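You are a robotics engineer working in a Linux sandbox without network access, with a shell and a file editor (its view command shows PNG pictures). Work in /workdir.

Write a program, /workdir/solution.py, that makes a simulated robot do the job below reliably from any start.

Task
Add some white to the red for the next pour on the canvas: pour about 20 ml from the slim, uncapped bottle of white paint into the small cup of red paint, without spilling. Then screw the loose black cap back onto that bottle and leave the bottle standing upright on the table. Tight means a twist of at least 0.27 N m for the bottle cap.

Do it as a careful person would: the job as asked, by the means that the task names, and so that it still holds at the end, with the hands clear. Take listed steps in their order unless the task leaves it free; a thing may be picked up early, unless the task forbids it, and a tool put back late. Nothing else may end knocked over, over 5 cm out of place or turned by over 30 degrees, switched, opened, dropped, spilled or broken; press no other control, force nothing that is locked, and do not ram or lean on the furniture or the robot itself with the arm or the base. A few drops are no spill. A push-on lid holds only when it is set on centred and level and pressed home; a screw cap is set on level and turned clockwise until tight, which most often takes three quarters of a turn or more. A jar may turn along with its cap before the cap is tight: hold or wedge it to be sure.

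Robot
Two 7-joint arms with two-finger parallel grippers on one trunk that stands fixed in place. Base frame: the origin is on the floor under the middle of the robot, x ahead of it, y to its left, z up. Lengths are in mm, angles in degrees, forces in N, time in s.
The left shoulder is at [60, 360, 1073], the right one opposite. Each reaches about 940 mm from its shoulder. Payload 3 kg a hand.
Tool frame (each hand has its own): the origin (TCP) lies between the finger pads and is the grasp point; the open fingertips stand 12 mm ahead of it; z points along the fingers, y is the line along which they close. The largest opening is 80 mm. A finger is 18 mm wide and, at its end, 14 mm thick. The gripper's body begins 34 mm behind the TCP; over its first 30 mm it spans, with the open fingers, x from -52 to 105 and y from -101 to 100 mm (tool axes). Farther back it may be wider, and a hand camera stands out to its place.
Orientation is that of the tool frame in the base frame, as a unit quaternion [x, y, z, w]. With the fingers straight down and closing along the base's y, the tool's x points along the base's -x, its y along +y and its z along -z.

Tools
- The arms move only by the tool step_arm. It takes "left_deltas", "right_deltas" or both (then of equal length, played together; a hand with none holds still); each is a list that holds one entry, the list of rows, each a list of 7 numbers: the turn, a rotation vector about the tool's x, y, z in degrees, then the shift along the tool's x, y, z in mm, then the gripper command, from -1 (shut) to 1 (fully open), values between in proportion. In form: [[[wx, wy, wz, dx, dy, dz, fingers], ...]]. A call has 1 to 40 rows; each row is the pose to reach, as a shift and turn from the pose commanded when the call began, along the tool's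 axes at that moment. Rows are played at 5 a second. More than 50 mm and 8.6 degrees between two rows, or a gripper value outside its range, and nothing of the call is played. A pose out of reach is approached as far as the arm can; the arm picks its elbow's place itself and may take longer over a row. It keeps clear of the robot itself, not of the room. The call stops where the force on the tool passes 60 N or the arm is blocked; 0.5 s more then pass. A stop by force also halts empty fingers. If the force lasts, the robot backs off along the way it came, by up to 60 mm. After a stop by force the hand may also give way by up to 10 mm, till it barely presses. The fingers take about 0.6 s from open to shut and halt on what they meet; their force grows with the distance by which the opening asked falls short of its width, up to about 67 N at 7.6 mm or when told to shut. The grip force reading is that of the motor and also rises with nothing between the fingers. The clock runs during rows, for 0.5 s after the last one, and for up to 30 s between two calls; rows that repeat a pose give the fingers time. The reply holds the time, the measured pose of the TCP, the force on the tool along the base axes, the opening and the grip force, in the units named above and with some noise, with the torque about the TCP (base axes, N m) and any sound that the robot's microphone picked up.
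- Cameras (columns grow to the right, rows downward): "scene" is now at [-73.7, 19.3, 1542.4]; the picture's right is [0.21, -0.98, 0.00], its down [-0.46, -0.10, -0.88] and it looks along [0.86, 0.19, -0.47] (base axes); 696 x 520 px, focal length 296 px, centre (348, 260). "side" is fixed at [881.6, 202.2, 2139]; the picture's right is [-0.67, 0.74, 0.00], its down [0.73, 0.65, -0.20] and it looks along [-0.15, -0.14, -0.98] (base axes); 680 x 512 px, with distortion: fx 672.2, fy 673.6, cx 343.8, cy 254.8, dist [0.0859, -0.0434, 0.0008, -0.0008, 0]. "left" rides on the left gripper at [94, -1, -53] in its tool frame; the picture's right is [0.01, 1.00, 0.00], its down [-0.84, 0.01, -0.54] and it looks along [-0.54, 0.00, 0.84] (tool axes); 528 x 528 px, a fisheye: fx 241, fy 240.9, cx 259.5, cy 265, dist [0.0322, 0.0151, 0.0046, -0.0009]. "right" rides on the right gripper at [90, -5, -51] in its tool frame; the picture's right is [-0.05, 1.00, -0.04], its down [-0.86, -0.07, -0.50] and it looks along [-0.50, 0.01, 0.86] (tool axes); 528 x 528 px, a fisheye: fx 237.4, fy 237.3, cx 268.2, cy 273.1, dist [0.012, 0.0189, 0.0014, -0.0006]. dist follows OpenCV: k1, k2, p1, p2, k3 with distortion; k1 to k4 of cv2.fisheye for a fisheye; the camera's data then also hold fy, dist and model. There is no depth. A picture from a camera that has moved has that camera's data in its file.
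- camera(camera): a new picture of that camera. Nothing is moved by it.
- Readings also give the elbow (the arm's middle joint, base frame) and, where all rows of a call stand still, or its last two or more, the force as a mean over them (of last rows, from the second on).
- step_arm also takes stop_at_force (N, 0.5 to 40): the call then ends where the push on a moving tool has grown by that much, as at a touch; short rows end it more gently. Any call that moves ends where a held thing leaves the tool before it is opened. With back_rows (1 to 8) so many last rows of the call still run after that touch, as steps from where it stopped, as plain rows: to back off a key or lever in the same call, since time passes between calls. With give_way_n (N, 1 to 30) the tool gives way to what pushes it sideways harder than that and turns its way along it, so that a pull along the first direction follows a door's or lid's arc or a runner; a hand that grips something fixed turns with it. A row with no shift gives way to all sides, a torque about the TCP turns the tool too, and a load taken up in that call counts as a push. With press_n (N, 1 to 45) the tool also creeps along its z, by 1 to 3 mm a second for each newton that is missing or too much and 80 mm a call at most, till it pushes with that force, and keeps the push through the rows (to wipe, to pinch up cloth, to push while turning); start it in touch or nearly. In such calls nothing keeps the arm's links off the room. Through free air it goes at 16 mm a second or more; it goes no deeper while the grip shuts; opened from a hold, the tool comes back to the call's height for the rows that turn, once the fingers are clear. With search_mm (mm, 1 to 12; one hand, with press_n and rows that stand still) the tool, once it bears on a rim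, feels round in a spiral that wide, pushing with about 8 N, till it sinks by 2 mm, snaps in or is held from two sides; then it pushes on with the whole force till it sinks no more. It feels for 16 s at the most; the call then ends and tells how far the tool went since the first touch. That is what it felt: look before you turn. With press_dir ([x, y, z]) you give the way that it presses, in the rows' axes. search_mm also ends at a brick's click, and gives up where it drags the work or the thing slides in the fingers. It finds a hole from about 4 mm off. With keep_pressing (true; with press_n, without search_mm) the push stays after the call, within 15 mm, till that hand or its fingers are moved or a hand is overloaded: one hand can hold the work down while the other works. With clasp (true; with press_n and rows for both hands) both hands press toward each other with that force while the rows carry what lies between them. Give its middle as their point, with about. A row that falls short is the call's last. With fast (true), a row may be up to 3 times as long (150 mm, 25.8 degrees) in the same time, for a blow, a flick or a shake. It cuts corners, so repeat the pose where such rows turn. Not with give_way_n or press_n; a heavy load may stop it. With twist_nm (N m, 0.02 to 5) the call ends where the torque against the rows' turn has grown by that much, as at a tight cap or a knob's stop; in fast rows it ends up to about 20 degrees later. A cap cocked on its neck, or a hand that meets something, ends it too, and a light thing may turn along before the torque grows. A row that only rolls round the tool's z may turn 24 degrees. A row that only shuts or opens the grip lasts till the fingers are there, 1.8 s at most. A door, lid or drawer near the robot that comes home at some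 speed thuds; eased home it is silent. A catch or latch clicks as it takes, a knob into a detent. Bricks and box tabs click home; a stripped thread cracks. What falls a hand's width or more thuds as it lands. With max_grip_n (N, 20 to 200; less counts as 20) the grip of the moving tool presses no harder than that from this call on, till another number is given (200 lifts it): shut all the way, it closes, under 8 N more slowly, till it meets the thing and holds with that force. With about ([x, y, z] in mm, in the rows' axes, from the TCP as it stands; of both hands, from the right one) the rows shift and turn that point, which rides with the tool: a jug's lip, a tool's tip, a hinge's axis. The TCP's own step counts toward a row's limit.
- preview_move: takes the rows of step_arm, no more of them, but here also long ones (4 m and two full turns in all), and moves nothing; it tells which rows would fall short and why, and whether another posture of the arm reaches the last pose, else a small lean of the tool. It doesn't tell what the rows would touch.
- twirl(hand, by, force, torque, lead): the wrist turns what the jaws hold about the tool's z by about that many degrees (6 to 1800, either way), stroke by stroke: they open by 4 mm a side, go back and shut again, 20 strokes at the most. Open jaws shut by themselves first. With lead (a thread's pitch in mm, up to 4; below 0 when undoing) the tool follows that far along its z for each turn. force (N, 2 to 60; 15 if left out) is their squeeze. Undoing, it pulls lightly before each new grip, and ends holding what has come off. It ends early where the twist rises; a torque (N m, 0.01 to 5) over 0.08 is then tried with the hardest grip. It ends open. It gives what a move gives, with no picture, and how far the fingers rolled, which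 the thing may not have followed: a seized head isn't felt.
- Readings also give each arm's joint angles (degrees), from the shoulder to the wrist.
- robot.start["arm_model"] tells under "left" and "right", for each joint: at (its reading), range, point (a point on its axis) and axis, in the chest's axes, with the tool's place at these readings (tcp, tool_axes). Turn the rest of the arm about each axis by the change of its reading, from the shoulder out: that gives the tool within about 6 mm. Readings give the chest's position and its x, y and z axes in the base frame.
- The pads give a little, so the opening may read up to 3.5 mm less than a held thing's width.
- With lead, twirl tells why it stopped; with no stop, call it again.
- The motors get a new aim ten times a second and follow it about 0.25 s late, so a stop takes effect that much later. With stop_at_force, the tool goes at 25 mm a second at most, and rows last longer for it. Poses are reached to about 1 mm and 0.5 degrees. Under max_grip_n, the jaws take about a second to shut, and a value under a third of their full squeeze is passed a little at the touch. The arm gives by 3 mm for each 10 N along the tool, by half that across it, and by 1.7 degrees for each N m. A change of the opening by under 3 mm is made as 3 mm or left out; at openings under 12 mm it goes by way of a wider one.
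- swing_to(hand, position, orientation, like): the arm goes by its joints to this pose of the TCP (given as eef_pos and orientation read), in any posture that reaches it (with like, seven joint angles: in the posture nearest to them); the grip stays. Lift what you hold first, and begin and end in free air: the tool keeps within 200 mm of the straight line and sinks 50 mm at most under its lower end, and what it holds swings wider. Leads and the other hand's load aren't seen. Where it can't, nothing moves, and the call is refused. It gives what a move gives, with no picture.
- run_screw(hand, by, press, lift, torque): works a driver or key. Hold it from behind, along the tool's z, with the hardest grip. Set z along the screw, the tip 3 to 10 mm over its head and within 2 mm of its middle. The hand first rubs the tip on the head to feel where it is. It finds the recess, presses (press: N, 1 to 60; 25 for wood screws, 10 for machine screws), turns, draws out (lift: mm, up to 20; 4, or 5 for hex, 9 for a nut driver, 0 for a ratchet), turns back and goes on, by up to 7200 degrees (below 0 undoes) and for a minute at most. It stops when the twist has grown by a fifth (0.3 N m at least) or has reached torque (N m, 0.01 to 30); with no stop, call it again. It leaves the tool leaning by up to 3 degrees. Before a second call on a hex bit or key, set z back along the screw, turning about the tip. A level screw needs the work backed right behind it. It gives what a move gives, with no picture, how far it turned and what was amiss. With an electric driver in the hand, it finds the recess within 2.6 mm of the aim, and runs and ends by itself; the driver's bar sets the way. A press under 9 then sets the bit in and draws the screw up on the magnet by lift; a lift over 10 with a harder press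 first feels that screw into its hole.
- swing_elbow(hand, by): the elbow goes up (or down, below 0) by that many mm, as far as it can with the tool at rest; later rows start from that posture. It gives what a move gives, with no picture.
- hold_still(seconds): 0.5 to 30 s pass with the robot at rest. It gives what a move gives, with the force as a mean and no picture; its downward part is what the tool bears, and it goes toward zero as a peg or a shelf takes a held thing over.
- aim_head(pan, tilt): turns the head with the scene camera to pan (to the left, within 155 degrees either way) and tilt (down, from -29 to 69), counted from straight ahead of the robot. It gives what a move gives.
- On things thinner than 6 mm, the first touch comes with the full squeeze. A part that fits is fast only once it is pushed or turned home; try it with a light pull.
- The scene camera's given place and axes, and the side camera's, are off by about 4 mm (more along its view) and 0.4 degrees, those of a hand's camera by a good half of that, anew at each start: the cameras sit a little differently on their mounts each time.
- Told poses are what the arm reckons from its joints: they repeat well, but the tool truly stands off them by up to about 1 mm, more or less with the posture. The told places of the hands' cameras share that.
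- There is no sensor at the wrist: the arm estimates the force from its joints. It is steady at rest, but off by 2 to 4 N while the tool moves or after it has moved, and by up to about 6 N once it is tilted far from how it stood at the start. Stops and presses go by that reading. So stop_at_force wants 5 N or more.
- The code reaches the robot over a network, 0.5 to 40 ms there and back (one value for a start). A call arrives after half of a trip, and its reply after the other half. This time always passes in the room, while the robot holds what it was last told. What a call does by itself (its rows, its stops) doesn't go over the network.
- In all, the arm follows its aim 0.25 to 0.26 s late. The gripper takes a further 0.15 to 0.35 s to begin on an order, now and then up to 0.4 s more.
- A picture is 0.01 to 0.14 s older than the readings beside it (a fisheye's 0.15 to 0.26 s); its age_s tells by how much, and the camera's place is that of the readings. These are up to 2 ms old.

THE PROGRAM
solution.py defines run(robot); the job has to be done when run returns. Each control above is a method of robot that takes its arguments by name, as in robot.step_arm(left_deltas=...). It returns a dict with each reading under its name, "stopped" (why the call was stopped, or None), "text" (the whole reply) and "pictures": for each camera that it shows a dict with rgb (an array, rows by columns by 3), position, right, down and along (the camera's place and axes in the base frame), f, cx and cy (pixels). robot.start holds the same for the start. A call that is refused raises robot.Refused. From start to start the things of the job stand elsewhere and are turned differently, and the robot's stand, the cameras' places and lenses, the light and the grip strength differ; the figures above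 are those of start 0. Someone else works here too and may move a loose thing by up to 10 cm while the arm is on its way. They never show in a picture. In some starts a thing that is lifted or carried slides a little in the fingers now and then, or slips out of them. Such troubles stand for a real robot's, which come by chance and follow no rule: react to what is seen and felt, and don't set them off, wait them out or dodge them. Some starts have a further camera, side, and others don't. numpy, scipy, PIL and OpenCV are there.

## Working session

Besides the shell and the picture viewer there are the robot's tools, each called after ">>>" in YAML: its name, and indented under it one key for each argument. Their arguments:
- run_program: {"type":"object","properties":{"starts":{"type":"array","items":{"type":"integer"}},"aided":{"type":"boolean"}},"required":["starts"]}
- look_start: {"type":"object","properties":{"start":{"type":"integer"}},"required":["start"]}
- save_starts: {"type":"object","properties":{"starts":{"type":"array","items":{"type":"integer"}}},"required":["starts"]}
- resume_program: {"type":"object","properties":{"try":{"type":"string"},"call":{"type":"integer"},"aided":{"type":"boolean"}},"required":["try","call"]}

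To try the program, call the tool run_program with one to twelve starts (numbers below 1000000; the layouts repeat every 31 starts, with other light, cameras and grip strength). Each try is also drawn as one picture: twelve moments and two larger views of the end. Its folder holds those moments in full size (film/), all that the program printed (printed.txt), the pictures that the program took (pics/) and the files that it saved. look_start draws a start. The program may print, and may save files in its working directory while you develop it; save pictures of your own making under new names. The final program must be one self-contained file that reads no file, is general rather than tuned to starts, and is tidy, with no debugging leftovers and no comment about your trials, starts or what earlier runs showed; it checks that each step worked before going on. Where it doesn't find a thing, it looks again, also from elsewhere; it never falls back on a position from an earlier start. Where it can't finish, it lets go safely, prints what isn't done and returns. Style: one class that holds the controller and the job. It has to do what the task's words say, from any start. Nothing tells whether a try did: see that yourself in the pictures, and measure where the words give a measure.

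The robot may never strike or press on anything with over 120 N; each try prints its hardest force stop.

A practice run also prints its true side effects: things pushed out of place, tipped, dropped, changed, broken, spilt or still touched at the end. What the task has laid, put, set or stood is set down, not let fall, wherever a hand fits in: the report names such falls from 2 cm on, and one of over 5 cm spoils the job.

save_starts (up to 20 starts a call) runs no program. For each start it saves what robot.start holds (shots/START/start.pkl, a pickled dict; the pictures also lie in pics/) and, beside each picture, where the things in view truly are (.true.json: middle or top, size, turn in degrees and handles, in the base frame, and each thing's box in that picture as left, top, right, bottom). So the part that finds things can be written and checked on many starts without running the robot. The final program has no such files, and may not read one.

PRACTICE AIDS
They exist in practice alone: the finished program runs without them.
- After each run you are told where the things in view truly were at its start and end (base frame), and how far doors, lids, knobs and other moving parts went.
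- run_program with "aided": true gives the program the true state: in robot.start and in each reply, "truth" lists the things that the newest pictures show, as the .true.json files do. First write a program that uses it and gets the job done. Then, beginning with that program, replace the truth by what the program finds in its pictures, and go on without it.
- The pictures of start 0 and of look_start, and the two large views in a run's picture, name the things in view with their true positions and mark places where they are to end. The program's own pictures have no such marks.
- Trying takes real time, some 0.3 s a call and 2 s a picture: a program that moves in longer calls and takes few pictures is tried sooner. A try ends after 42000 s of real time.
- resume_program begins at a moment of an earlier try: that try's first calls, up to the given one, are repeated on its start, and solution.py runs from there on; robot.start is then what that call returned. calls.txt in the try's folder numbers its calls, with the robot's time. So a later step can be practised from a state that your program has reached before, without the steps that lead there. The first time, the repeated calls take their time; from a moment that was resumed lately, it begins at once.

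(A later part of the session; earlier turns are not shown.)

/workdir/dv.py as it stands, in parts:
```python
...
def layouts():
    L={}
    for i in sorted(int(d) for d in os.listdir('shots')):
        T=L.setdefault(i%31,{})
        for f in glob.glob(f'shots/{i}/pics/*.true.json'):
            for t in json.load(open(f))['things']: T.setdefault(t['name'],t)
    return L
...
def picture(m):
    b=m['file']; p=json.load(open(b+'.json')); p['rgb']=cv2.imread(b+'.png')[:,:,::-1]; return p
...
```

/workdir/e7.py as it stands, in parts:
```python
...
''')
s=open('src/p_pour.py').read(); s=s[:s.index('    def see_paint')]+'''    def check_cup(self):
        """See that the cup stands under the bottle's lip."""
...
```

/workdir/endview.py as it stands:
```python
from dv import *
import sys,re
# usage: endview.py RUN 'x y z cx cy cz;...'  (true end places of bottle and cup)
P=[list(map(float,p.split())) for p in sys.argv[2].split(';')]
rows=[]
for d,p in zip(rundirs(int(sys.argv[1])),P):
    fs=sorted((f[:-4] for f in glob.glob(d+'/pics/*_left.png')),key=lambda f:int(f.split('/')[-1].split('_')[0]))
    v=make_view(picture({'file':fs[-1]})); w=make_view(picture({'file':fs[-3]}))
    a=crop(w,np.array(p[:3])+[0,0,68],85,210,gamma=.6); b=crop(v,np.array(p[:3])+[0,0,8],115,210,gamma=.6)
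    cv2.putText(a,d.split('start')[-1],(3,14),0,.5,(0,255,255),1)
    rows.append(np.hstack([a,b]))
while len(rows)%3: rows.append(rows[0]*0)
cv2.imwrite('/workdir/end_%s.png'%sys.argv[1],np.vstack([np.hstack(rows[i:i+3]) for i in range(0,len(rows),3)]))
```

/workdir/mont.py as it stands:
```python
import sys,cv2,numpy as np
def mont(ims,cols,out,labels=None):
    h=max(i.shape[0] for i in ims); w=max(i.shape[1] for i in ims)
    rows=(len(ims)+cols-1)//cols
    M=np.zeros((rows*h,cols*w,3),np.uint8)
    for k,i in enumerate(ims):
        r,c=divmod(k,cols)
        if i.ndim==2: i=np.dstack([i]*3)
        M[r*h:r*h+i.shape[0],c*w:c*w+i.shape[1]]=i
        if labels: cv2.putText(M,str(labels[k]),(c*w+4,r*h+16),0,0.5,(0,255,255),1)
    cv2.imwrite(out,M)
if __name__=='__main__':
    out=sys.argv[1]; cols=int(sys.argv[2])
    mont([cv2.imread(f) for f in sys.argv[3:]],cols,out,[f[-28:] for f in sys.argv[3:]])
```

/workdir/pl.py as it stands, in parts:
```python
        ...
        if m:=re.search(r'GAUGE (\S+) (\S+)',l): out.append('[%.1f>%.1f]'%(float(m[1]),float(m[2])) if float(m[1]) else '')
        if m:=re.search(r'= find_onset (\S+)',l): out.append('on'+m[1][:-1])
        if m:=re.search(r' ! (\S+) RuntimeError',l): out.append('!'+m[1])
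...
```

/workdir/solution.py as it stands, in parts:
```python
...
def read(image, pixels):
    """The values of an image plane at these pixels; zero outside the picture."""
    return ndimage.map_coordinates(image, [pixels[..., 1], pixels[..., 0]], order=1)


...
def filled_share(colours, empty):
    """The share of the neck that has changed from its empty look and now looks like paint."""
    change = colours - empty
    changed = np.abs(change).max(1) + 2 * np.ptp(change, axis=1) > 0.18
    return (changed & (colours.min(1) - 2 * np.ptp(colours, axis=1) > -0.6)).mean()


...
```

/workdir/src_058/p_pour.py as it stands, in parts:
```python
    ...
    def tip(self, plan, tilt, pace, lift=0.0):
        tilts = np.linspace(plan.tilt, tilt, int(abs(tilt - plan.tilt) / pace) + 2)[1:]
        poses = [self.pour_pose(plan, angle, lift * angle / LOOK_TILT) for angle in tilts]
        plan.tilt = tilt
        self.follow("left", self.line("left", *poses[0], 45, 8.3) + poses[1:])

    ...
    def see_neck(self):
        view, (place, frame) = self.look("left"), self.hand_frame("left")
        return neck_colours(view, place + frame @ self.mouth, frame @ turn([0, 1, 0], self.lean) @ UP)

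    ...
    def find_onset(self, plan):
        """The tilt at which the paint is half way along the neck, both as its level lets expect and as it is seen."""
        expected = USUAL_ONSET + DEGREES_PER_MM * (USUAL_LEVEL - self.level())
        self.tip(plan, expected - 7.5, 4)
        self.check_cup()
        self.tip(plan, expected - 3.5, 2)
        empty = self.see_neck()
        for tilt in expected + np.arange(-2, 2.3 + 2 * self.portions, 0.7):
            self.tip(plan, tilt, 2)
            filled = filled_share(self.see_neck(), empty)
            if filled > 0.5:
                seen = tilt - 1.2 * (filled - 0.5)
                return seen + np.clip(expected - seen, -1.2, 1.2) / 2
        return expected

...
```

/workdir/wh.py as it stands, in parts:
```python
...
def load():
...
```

View /workdir/early.png

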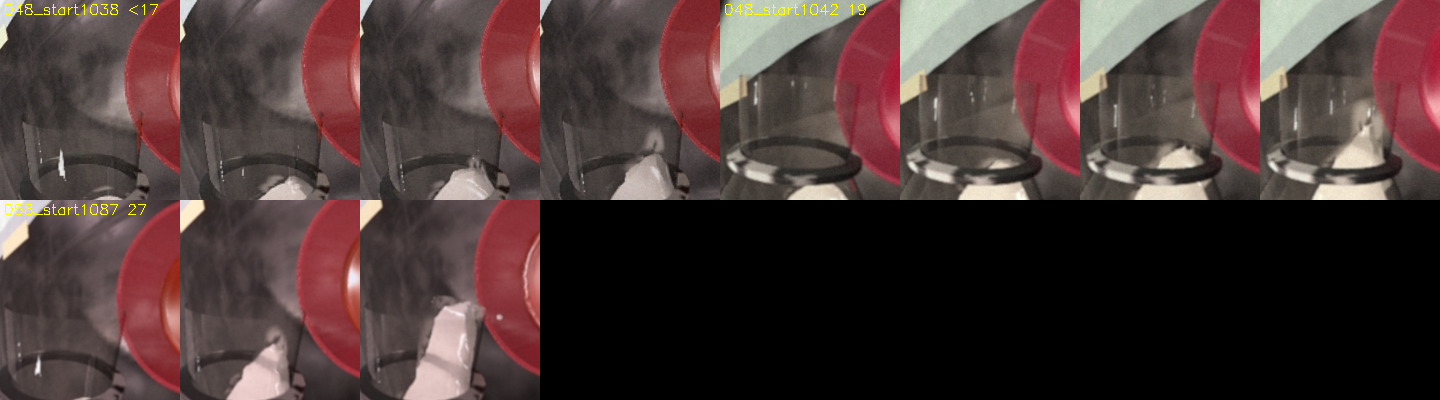

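```bash
cd /workdir && python - <<'EOF'
import glob,re,numpy as np
pre=[]
for f in glob.glob('runs/03[45]_*/log.txt')+glob.glob('runs/0[45]*_*/log.txt'):
    for blk in open(f).read().split('> find_onset')[1:]:
        v=[float(x) for x in re.findall(r'filled_share ([\d.]+)',blk.split('= find_onset')[0])]
        pre+=v[:-3]
print('shares 3+ steps before the onset:',len(pre),np.sort(pre)[-8:])
def sub(p,a,b):
    s=open(p).read(); assert s.count(a)==1,(p,a); open(p,'w').write(s.replace(a,b))
sub('src/p_pour.py','''        """The tilt at which the paint is half way along the neck, both as its level lets expect and as it is seen."""
''','''        """The tilt at which the paint is half way along the neck, both as its level lets expect and as it is seen.

        Where it is seen much sooner than expected, the sight alone counts: too much paint can't be taken back.
        """
''')
sub('src/p_pour.py','''        self.tip(plan, expected - 3.5, 2)
        empty = self.see_neck()
        for tilt in expected + np.arange(-2, 2.3 + 2 * self.portions, 0.7):
            self.tip(plan, tilt, 2)
            filled = filled_share(self.see_neck(), empty)
            if filled > 0.5:
                seen = tilt - 1.2 * (filled - 0.5)
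                return seen + np.clip(expected - seen, -1.2, 1.2) / 2
''','''        necks = []
        for tilt in expected + np.arange(0.7 * self.portions - 6.2, 2.3 + 2 * self.portions, 0.7):
            self.tip(plan, tilt, 2)
            necks = necks[-5:] + [self.see_neck()]
            filled = filled_share(necks[-1], necks[0])
            if filled > 0.5:
                seen = tilt - 1.2 * (filled - 0.5)
                return seen + np.interp(expected - seen, [-1.2, 1.2, 3], [-0.6, 0.6, 0])
''')
EOF
cat src/*.py > solution.py; awk 'length>120{print FILENAME": "FNR}' solution.py; python arity.py | grep -v " top"; sed -n '/def find_onset/,/def let_flow/p' solution.py
```

```text
shares 3+ steps before the onset: 2 [0.   0.04]
unset set() unread set() unused methods set()
unused globals set() calls checked 509
    def find_onset(self, plan):
        """The tilt at which the paint is half way along the neck, both as its level lets expect and as it is seen.

        Where it is seen much sooner than expected, the sight alone counts: too much paint can't be taken back.
        """
        expected = USUAL_ONSET + DEGREES_PER_MM * (USUAL_LEVEL - self.level())
        self.tip(plan, expected - 7.5, 4)
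        self.check_cup()
        necks = []
        for tilt in expected + np.arange(0.7 * self.portions - 6.2, 2.3 + 2 * self.portions, 0.7):
            self.tip(plan, tilt, 2)
            necks = necks[-5:] + [self.see_neck()]
            filled = filled_share(necks[-1], necks[0])
            if filled > 0.5:
                seen = tilt - 1.2 * (filled - 0.5)
                return seen + np.interp(expected - seen, [-1.2, 1.2, 3], [-0.6, 0.6, 0])
        return expected

    def let_flow(self, plan, wanted):
```

>>> run_program:
  starts: [1087,1118]

```text
start 1087: the program ran to its end; ended at 334 s after 279 calls; force stops 0; side effects: none; picture: runs/059_start1087/film.png
truly, at the start (base frame, mm): white paint bottle middle [828.0, 34.0, 879.0], turned 110.0 degrees; red paint cup middle [752.0, 157.0, 829.0], turned -95.0 degrees; bottle cap middle [745.0, -256.0, 811.0], turned -66.0 degrees; scale tare button middle [885.0, -323.0, 822.0], slid to -0.0 (shut 0.0, open 2.0); sponge middle [883.0, -444.0, 819.0]; green-tipped stir stick middle [935.0, -32.0, 851.0], turned 124.0 degrees; scale middle [980.0, -285.0, 812.0], turned -101.0 degrees
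truly, at the end (base frame, mm): white paint bottle middle [711.0, 1.0, 879.0], turned 83.0 degrees; red paint cup middle [752.0, 157.0, 829.0], turned -95.0 degrees
truly, parts that move: scale tare button slides from 0 (shut) to 2 (open) mm: -0 at the start, -0 to -0 on the way, -0 at the end; spray bottle trigger turns from 0 (shut) to 20 (open) degrees: -0 at the start, -0 to -0 on the way, -0 at the end; orange pot lid turns from 0 (shut) to 130 (open) degrees: -0 at the start, -0 to -0 on the way, -0 at the end
Done: about 20 ml poured, the cap is tight and the bottle stands.

start 1118: the program ran to its end; ended at 252 s after 198 calls; force stops 0; side effects: none; picture: runs/059_start1118/film.png
truly, at the start (base frame, mm): white paint bottle middle [828.0, 34.0, 879.0], turned 110.0 degrees; red paint cup middle [752.0, 157.0, 829.0], turned -95.0 degrees
truly, at the end (base frame, mm): white paint bottle middle [724.0, -1.0, 879.0], turned 85.0 degrees; red paint cup middle [752.0, 157.0, 829.0], turned -95.0 degrees
truly, parts that move: scale tare button slides from 0 (shut) to 2 (open) mm: -0 at the start, -0 to -0 on the way, -0 at the end; spray bottle trigger turns from 0 (shut) to 20 (open) degrees: -0 at the start, -0 to -0 on the way, -0 at the end; orange pot lid turns from 0 (shut) to 130 (open) degrees: -0 at the start, -0 to -0 on the way, -0 at the end
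Done: about 17 ml poured, the cap is tight and the bottle stands.
```

>>> run_program:
  starts: [1091,1092,1093,1094,1095,1096,1097,1098,1099,1100,1101,1102]

```text
start 1091: the program ran to its end; ended at 415 s after 316 calls; force stops 0; side effects: none; picture: runs/060_start1091/film.png
truly, at the start (base frame, mm): white paint bottle middle [757.0, 182.0, 883.0], turned 3.0 degrees; red paint cup middle [781.0, 342.0, 833.0], turned -62.0 degrees; bottle cap middle [789.0, -117.0, 815.0], turned -138.0 degrees
truly, at the end (base frame, mm): white paint bottle middle [711.0, 46.0, 883.0], turned -3.0 degrees; red paint cup middle [781.0, 342.0, 833.0], turned -62.0 degrees
truly, parts that move: scale tare button slides from 0 (shut) to 2 (open) mm: -0 at the start, -0 to -0 on the way, -0 at the end; spray bottle trigger turns from 0 (shut) to 20 (open) degrees: -0 at the start, -0 to -0 on the way, -0 at the end; orange pot lid turns from 0 (shut) to 130 (open) degrees: -0 at the start, -0 to -0 on the way, -0 at the end
Setback in screwing the cap on: the bottle has slid in the fingers
Setback in screwing the cap on: the bottle has slid in the fingers
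Done: about 19 ml poured, the cap is tight and the bottle stands.

start 1092: the program ran to its end; ended at 262 s after 207 calls; force stops 0; side effects: none; picture: runs/060_start1092/film.png
truly, at the start (base frame, mm): white paint bottle middle [716.0, -232.0, 870.0], turned 72.0 degrees; red paint cup middle [903.0, 112.0, 819.0], turned -150.0 degrees
truly, at the end (base frame, mm): white paint bottle middle [755.0, -15.0, 870.0], turned 94.0 degrees; red paint cup middle [903.0, 112.0, 819.0], turned -150.0 degrees
truly, parts that move: scale tare button slides from 0 (shut) to 2 (open) mm: -0 at the start, -0 to -0 on the way, -0 at the end; spray bottle trigger turns from 0 (shut) to 20 (open) degrees: -0 at the start, -0 to -0 on the way, -0 at the end; orange pot lid turns from 0 (shut) to 130 (open) degrees: -0 at the start, -0 to -0 on the way, -0 at the end
Done: about 19 ml poured, the cap is tight and the bottle stands.

start 1093: the program ran to its end; ended at 255 s after 201 calls; force stops 0; side effects: none; picture: runs/060_start1093/film.png
truly, at the start (base frame, mm): white paint bottle middle [818.0, -37.0, 885.0], turned 143.0 degrees; red paint cup middle [742.0, 174.0, 835.0], turned 57.0 degrees; bottle cap middle [811.0, -190.0, 817.0], turned -116.0 degrees
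truly, at the end (base frame, mm): white paint bottle middle [755.0, -29.0, 885.0], turned 143.0 degrees; red paint cup middle [742.0, 174.0, 835.0], turned 57.0 degrees
truly, parts that move: scale tare button slides from 0 (shut) to 2 (open) mm: -0 at the start, -0 to -0 on the way, -0 at the end; spray bottle trigger turns from 0 (shut) to 20 (open) degrees: -0 at the start, -0 to -0 on the way, -0 at the end
Done: about 19 ml poured, the cap is tight and the bottle stands.

start 1094: the program ran to its end; ended at 358 s after 273 calls; force stops 0; side effects: none; picture: runs/060_start1094/film.png
truly, at the start (base frame, mm): white paint bottle middle [826.0, -55.0, 880.0], turned 169.0 degrees; red paint cup middle [770.0, 282.0, 830.0], turned 130.0 degrees; bottle cap middle [752.0, -156.0, 811.0], turned -141.0 degrees
truly, at the end (base frame, mm): white paint bottle middle [710.0, 16.0, 880.0], turned -176.0 degrees; red paint cup middle [770.0, 282.0, 830.0], turned 130.0 degrees
truly, parts that move: scale tare button slides from 0 (shut) to 2 (open) mm: -0 at the start, -0 to -0 on the way, -0 at the end; spray bottle trigger turns from 0 (shut) to 20 (open) degrees: -0 at the start, -0 to -0 on the way, -0 at the end
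Done: about 21 ml poured, the cap is tight and the bottle stands.

start 1095: the program ran to its end; ended at 260 s after 203 calls; force stops 0; side effects: none; picture: runs/060_start1095/film.png
truly, at the start (base frame, mm): white paint bottle middle [669.0, -193.0, 868.0], turned -106.0 degrees; red paint cup middle [818.0, 385.0, 818.0], turned -105.0 degrees; green-tipped stir stick middle [905.0, 148.0, 840.0], turned 107.0 degrees; bottle cap middle [769.0, -160.0, 800.0], turned -33.0 degrees; green paint cup middle [912.0, 125.0, 818.0], turned -95.0 degrees
truly, at the end (base frame, mm): white paint bottle middle [725.0, 15.0, 868.0], turned -91.0 degrees; red paint cup middle [818.0, 385.0, 818.0], turned -105.0 degrees
truly, parts that move: scale tare button slides from 0 (shut) to 2 (open) mm: -0 at the start, -0 to -0 on the way, -0 at the end; spray bottle trigger turns from 0 (shut) to 20 (open) degrees: -0 at the start, -0 to -0 on the way, -0 at the end
Done: about 17 ml poured, the cap is tight and the bottle stands.

start 1096: the program ran to its end; ended at 264 s after 206 calls; force stops 0; side effects: none; picture: runs/060_start1096/film.png
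truly, at the start (base frame, mm): white paint bottle middle [710.0, 51.0, 871.0], turned 130.0 degrees; red paint cup middle [793.0, 80.0, 821.0], turned 126.0 degrees; bottle cap middle [765.0, -193.0, 803.0], turned -153.0 degrees
truly, at the end (base frame, mm): white paint bottle middle [739.0, -16.0, 871.0], turned 148.0 degrees; red paint cup middle [793.0, 80.0, 821.0], turned 126.0 degrees
truly, parts that move: scale tare button slides from 0 (shut) to 2 (open) mm: -0 at the start, -0 to -0 on the way, -0 at the end; spray bottle trigger turns from 0 (shut) to 20 (open) degrees: -0 at the start, -0 to -0 on the way, -0 at the end; orange pot lid turns from 0 (shut) to 130 (open) degrees: -0 at the start, -0 to -0 on the way, -0 at the end
Done: about 20 ml poured, the cap is tight and the bottle stands.

start 1097: the program ran to its end; ended at 574 s after 471 calls; force stops 0; side effects: none; picture: runs/060_start1097/film.png
truly, at the start (base frame, mm): white paint bottle middle [808.0, 111.0, 875.0], turned -19.0 degrees; red paint cup middle [765.0, 22.0, 824.0], turned -166.0 degrees; bottle cap middle [864.0, -120.0, 806.0], turned -93.0 degrees; scale tare button middle [976.0, -166.0, 817.0], slid to -0.0 (shut 0.0, open 2.0)
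truly, at the end (base frame, mm): white paint bottle middle [784.0, -151.0, 875.0], turned -12.0 degrees; red paint cup middle [765.0, 22.0, 824.0], turned -166.0 degrees; bottle cap middle [784.0, -151.0, 947.0], turned -10.0 degrees
truly, parts that move: scale tare button slides from 0 (shut) to 2 (open) mm: -0 at the start, -0 to -0 on the way, -0 at the end; orange pot lid turns from 0 (shut) to 130 (open) degrees: -0 at the start, -0 to -0 on the way, -0 at the end; spray bottle trigger turns from 0 (shut) to 20 (open) degrees: -0 at the start, -0 to -0 on the way, -0 at the end
Setback in pouring the white paint: the bottle has slid in the fingers
Setback in screwing the cap on: the bottle has slid in the fingers
Done: about 17 ml poured, the cap is tight and the bottle stands.

start 1098: the program ran to its end; ended at 261 s after 209 calls; force stops 0; side effects: none; picture: runs/060_start1098/film.png
truly, at the start (base frame, mm): white paint bottle middle [711.0, -131.0, 882.0], turned 157.0 degrees; red paint cup middle [744.0, 317.0, 832.0], turned 140.0 degrees; bottle cap middle [770.0, -233.0, 813.0], turned -151.0 degrees; scale tare button middle [916.0, -296.0, 824.0], slid to -0.0 (shut 0.0, open 2.0)
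truly, at the end (base frame, mm): white paint bottle middle [751.0, -31.0, 882.0], turned 172.0 degrees; red paint cup middle [744.0, 317.0, 832.0], turned 140.0 degrees
truly, parts that move: scale tare button slides from 0 (shut) to 2 (open) mm: -0 at the start, -0 to -0 on the way, -0 at the end; spray bottle trigger turns from 0 (shut) to 20 (open) degrees: -0 at the start, -0 to -0 on the way, -0 at the end; orange pot lid turns from 0 (shut) to 130 (open) degrees: -0 at the start, -0 to -0 on the way, -0 at the end
Done: about 20 ml poured, the cap is tight and the bottle stands.

start 1099: the program ran to its end; ended at 292 s after 233 calls; force stops 0; side effects: none; picture: runs/060_start1099/film.png
truly, at the start (base frame, mm): white paint bottle middle [801.0, 96.0, 870.0], turned 90.0 degrees; red paint cup middle [749.0, 210.0, 820.0], turned -146.0 degrees
truly, at the end (base frame, mm): white paint bottle middle [711.0, 75.0, 870.0], turned 59.0 degrees; red paint cup middle [749.0, 210.0, 820.0], turned -146.0 degrees; bottle cap middle [711.0, 75.0, 942.0], turned -39.0 degrees
truly, parts that move: scale tare button slides from 0 (shut) to 2 (open) mm: -0 at the start, -0 to -0 on the way, -0 at the end; spray bottle trigger turns from 0 (shut) to 20 (open) degrees: -0 at the start, -0 to -0 on the way, -0 at the end; orange pot lid turns from 0 (shut) to 130 (open) degrees: -0 at the start, -0 to -0 on the way, -0 at the end
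Done: about 20 ml poured, the cap is tight and the bottle stands.

start 1100: the program ran to its end; ended at 334 s after 256 calls; force stops 0; side effects: none; picture: runs/060_start1100/film.png
truly, at the start (base frame, mm): white paint bottle middle [818.0, -110.0, 876.0], turned 66.0 degrees; red paint cup middle [742.0, 118.0, 826.0], turned 2.0 degrees
truly, at the end (base frame, mm): white paint bottle middle [724.0, -15.0, 876.0], turned 85.0 degrees; red paint cup middle [742.0, 118.0, 826.0], turned 2.0 degrees
truly, parts that move: scale tare button slides from 0 (shut) to 2 (open) mm: -0 at the start, -0 to -0 on the way, -0 at the end; orange pot lid turns from 0 (shut) to 130 (open) degrees: -0 at the start, -0 to -0 on the way, -0 at the end; spray bottle trigger turns from 0 (shut) to 20 (open) degrees: -0 at the start, -0 to -0 on the way, -0 at the end
Setback in pouring the white paint: the bottle has slid in the fingers
Done: about 21 ml poured, the cap is tight and the bottle stands.

start 1101: the program ran to its end; ended at 266 s after 207 calls; force stops 0; side effects: none; picture: runs/060_start1101/film.png
truly, at the start (base frame, mm): white paint bottle middle [755.0, -154.0, 868.0], turned -56.0 degrees; red paint cup middle [837.0, 156.0, 818.0], turned -58.0 degrees; green-tipped stir stick middle [919.0, 23.0, 839.0], turned 122.0 degrees; bottle cap middle [768.0, -227.0, 799.0], turned -77.0 degrees
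truly, at the end (base frame, mm): white paint bottle middle [738.0, 0.0, 868.0], turned -42.0 degrees; red paint cup middle [837.0, 156.0, 818.0], turned -58.0 degrees
truly, parts that move: scale tare button slides from 0 (shut) to 2 (open) mm: -0 at the start, -0 to -0 on the way, -0 at the end; spray bottle trigger turns from 0 (shut) to 20 (open) degrees: -0 at the start, -0 to -0 on the way, -0 at the end
Done: about 19 ml poured, the cap is tight and the bottle stands.

start 1102: the program ran to its end; ended at 323 s after 270 calls; force stops 0; side effects: none; picture: runs/060_start1102/film.png
truly, at the start (base frame, mm): white paint bottle middle [859.0, 78.0, 872.0], turned -67.0 degrees; red paint cup middle [726.0, 388.0, 822.0], turned 140.0 degrees; bottle cap middle [787.0, -158.0, 804.0], turned -126.0 degrees
truly, at the end (base frame, mm): white paint bottle middle [725.0, 15.0, 872.0], turned -66.0 degrees; red paint cup middle [726.0, 388.0, 822.0], turned 140.0 degrees
truly, parts that move: scale tare button slides from 0 (shut) to 2 (open) mm: -0 at the start, -0 to -0 on the way, -0 at the end; spray bottle trigger turns from 0 (shut) to 20 (open) degrees: -0 at the start, -0 to -0 on the way, -0 at the end; orange pot lid turns from 0 (shut) to 130 (open) degrees: -0 at the start, -0 to -0 on the way, -0 at the end
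Done: about 22 ml poured, the cap is tight and the bottle stands.
```

```bash
cd /workdir && cat src/*.py | cmp - solution.py && cmp solution.py runs/060_start1102/solution.py && echo same && cp solution.py solution_060.py && rm -rf src_060 && cp -r src src_060
grep -nE "open\(|imwrite|\.save|truth|pickle|start ?[0-9]|trial|TODO|debug" solution.py; wc -l solution.py
python endview.py 060 '711 46 883;755 -15 870;755 -29 885;710 16 880;725 15 868;739 -16 871;784 -151 875;751 -31 882;711 75 870;724 -15 876;738 0 868;725 15 872'
python - <<'EOF'
import glob,json,itertools
for d in sorted(glob.glob('runs/059_*')+glob.glob('runs/060_*')):
    s=[]
    for f in sorted(glob.glob(d+'/pics/*.json')):
        n=f.split('/')[-1]
        if n.startswith('000'): continue
        p=json.load(open(f))
        s.append('S' if 'scene' in n else ('r' if p['position'][2]<1010 else 'R') if 'right' in n else 'P' if abs(p['right'][2])>.4 else 'l')
    print(d[-4:],' '.join(k+str(len(list(g))) for k,g in itertools.groupby(s)),'twirls',open(d+'/calls.txt').read().count('twirl'))
EOF
```

```text
same
1554 solution.py
1087 l1 R2 S1 R3 l12 P13 l11 P7 l15 R3 r2 l6 twirls 4
1118 l1 R2 S1 R3 l12 P13 l12 R3 r2 l6 twirls 4
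1091 l1 R2 S1 R3 l12 P13 l13 R2 S1 R3 l8 R2 S1 R3 l7 R3 r2 l6 twirls 5
1092 l1 R2 S1 R3 l12 P14 l12 R3 r2 l6 twirls 4
1093 l1 R2 S1 R3 l12 P13 l12 R3 r2 l6 twirls 4
1094 l1 R2 S1 R3 l12 P12 l11 P13 l12 R3 r2 l6 twirls 5
1095 l1 R2 S1 R3 l12 P14 l12 R3 r2 l6 twirls 4
1096 l1 R2 S1 R3 l12 P14 l12 R3 r2 l6 twirls 5
1097 l1 R2 S1 R3 l20 P14 l13 R2 S1 R3 l6 P12 l13 R2 S1 R3 l7 R3 r2 R3 r2 l8 twirls 5
1098 l1 R2 S1 R3 l12 P15 l12 R3 r2 l6 twirls 5
1099 l1 R2 S1 R3 l12 P13 l12 R3 r2 R3 r2 l6 twirls 5
1100 l1 R2 S1 R3 l14 R2 S1 R3 l6 P13 l12 R3 r2 l6 twirls 4
1101 l1 R2 S1 R3 l12 P13 l12 R3 r2 l6 twirls 5
1102 l1 R2 S1 R3 l12 P14 l11 P11 l12 R3 r2 l6 twirls 4
```

View /workdir/end_060.png

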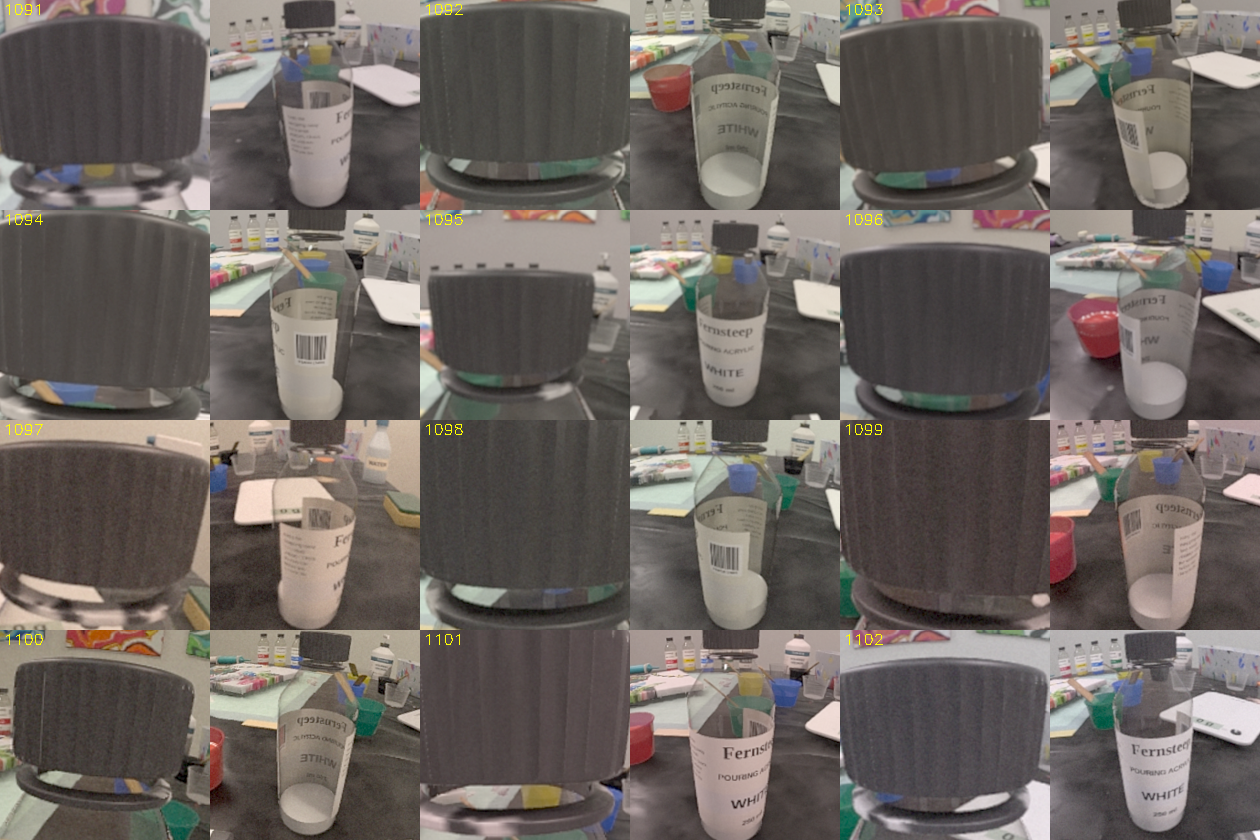

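```bash
cd /workdir && python endview.py 059 '711 1 879;724 -1 879' && python - <<'EOF'
from dv import *
ims=[]
for s,table in ((1097,799),(1099,794)):
    d=f'/workdir/runs/060_start{s}'
    F=[f[:-5] for f in sorted(glob.glob(d+'/pics/*_right.json')) if '/000' not in f and json.load(open(f))['position'][2]<1010][::2]
    for f in F:
        p=picture({'file':f}); print(s,f.split('/')[-1],np.round(p['position']),'along',np.round(p['along'],2))
        ims.append(cv2.putText(cv2.resize(cv2.imread(f+'.png'),(315,315)),f'{s} '+f.split('/')[-1],(3,14),0,.5,(0,255,255),1))
    C=[l.split()[-1] for l in open(d+'/calls.txt')]; k=C.index('twirl')
    print(''.join(c[0] for c in C[k-62:k]))
print(layouts()[1099%31]['bottle cap']['centre'])
cv2.imwrite('last.png',np.vstack([cv2.imread('end_059.png'),np.hstack(ims)]))
EOF
cmp solution.py solution_060.py && echo final in place
```

```text
1097 417_right [ 792. -193.  937.] along [ 0.58  0.55 -0.6 ]
1097 448_right [ 751. -201.  968.] along [ 0.43  0.39 -0.82]
ssssssssssssssssshcccsshccsssssssssshcssshchcsshcsssshcsssssss
1099 171_right [ 768. -172.  950.] along [ 0.47  0.59 -0.65]
1099 204_right [ 758. -172.  964.] along [ 0.39  0.49 -0.78]
csshccsssssssssssssssssssshcccsshccssssssssshcsshcsshcssssssss
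[826.0, -101.0, 802.0]
final in place
```

View /workdir/last.png

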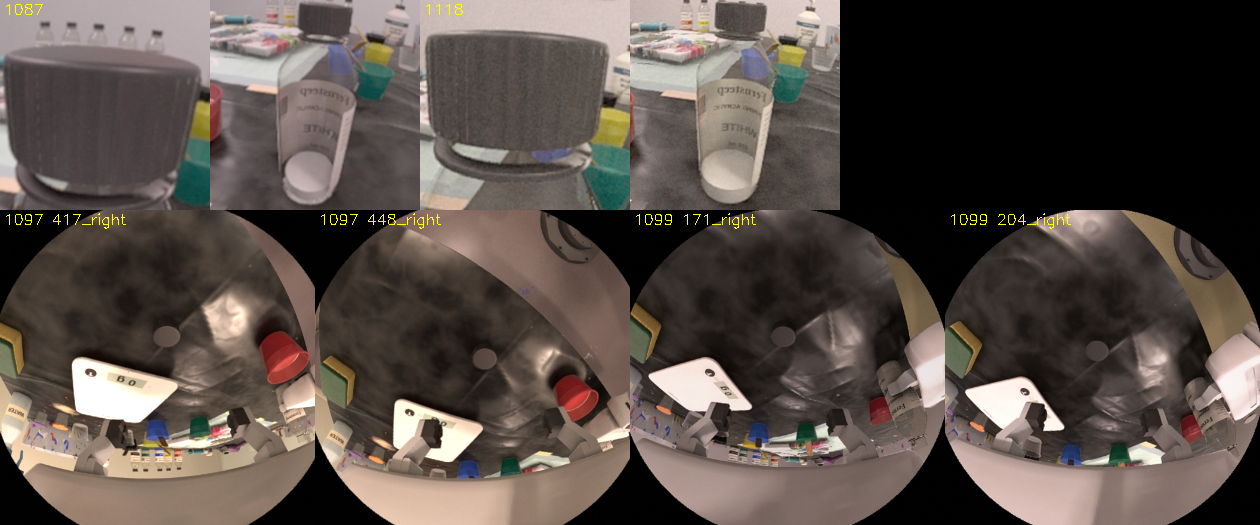

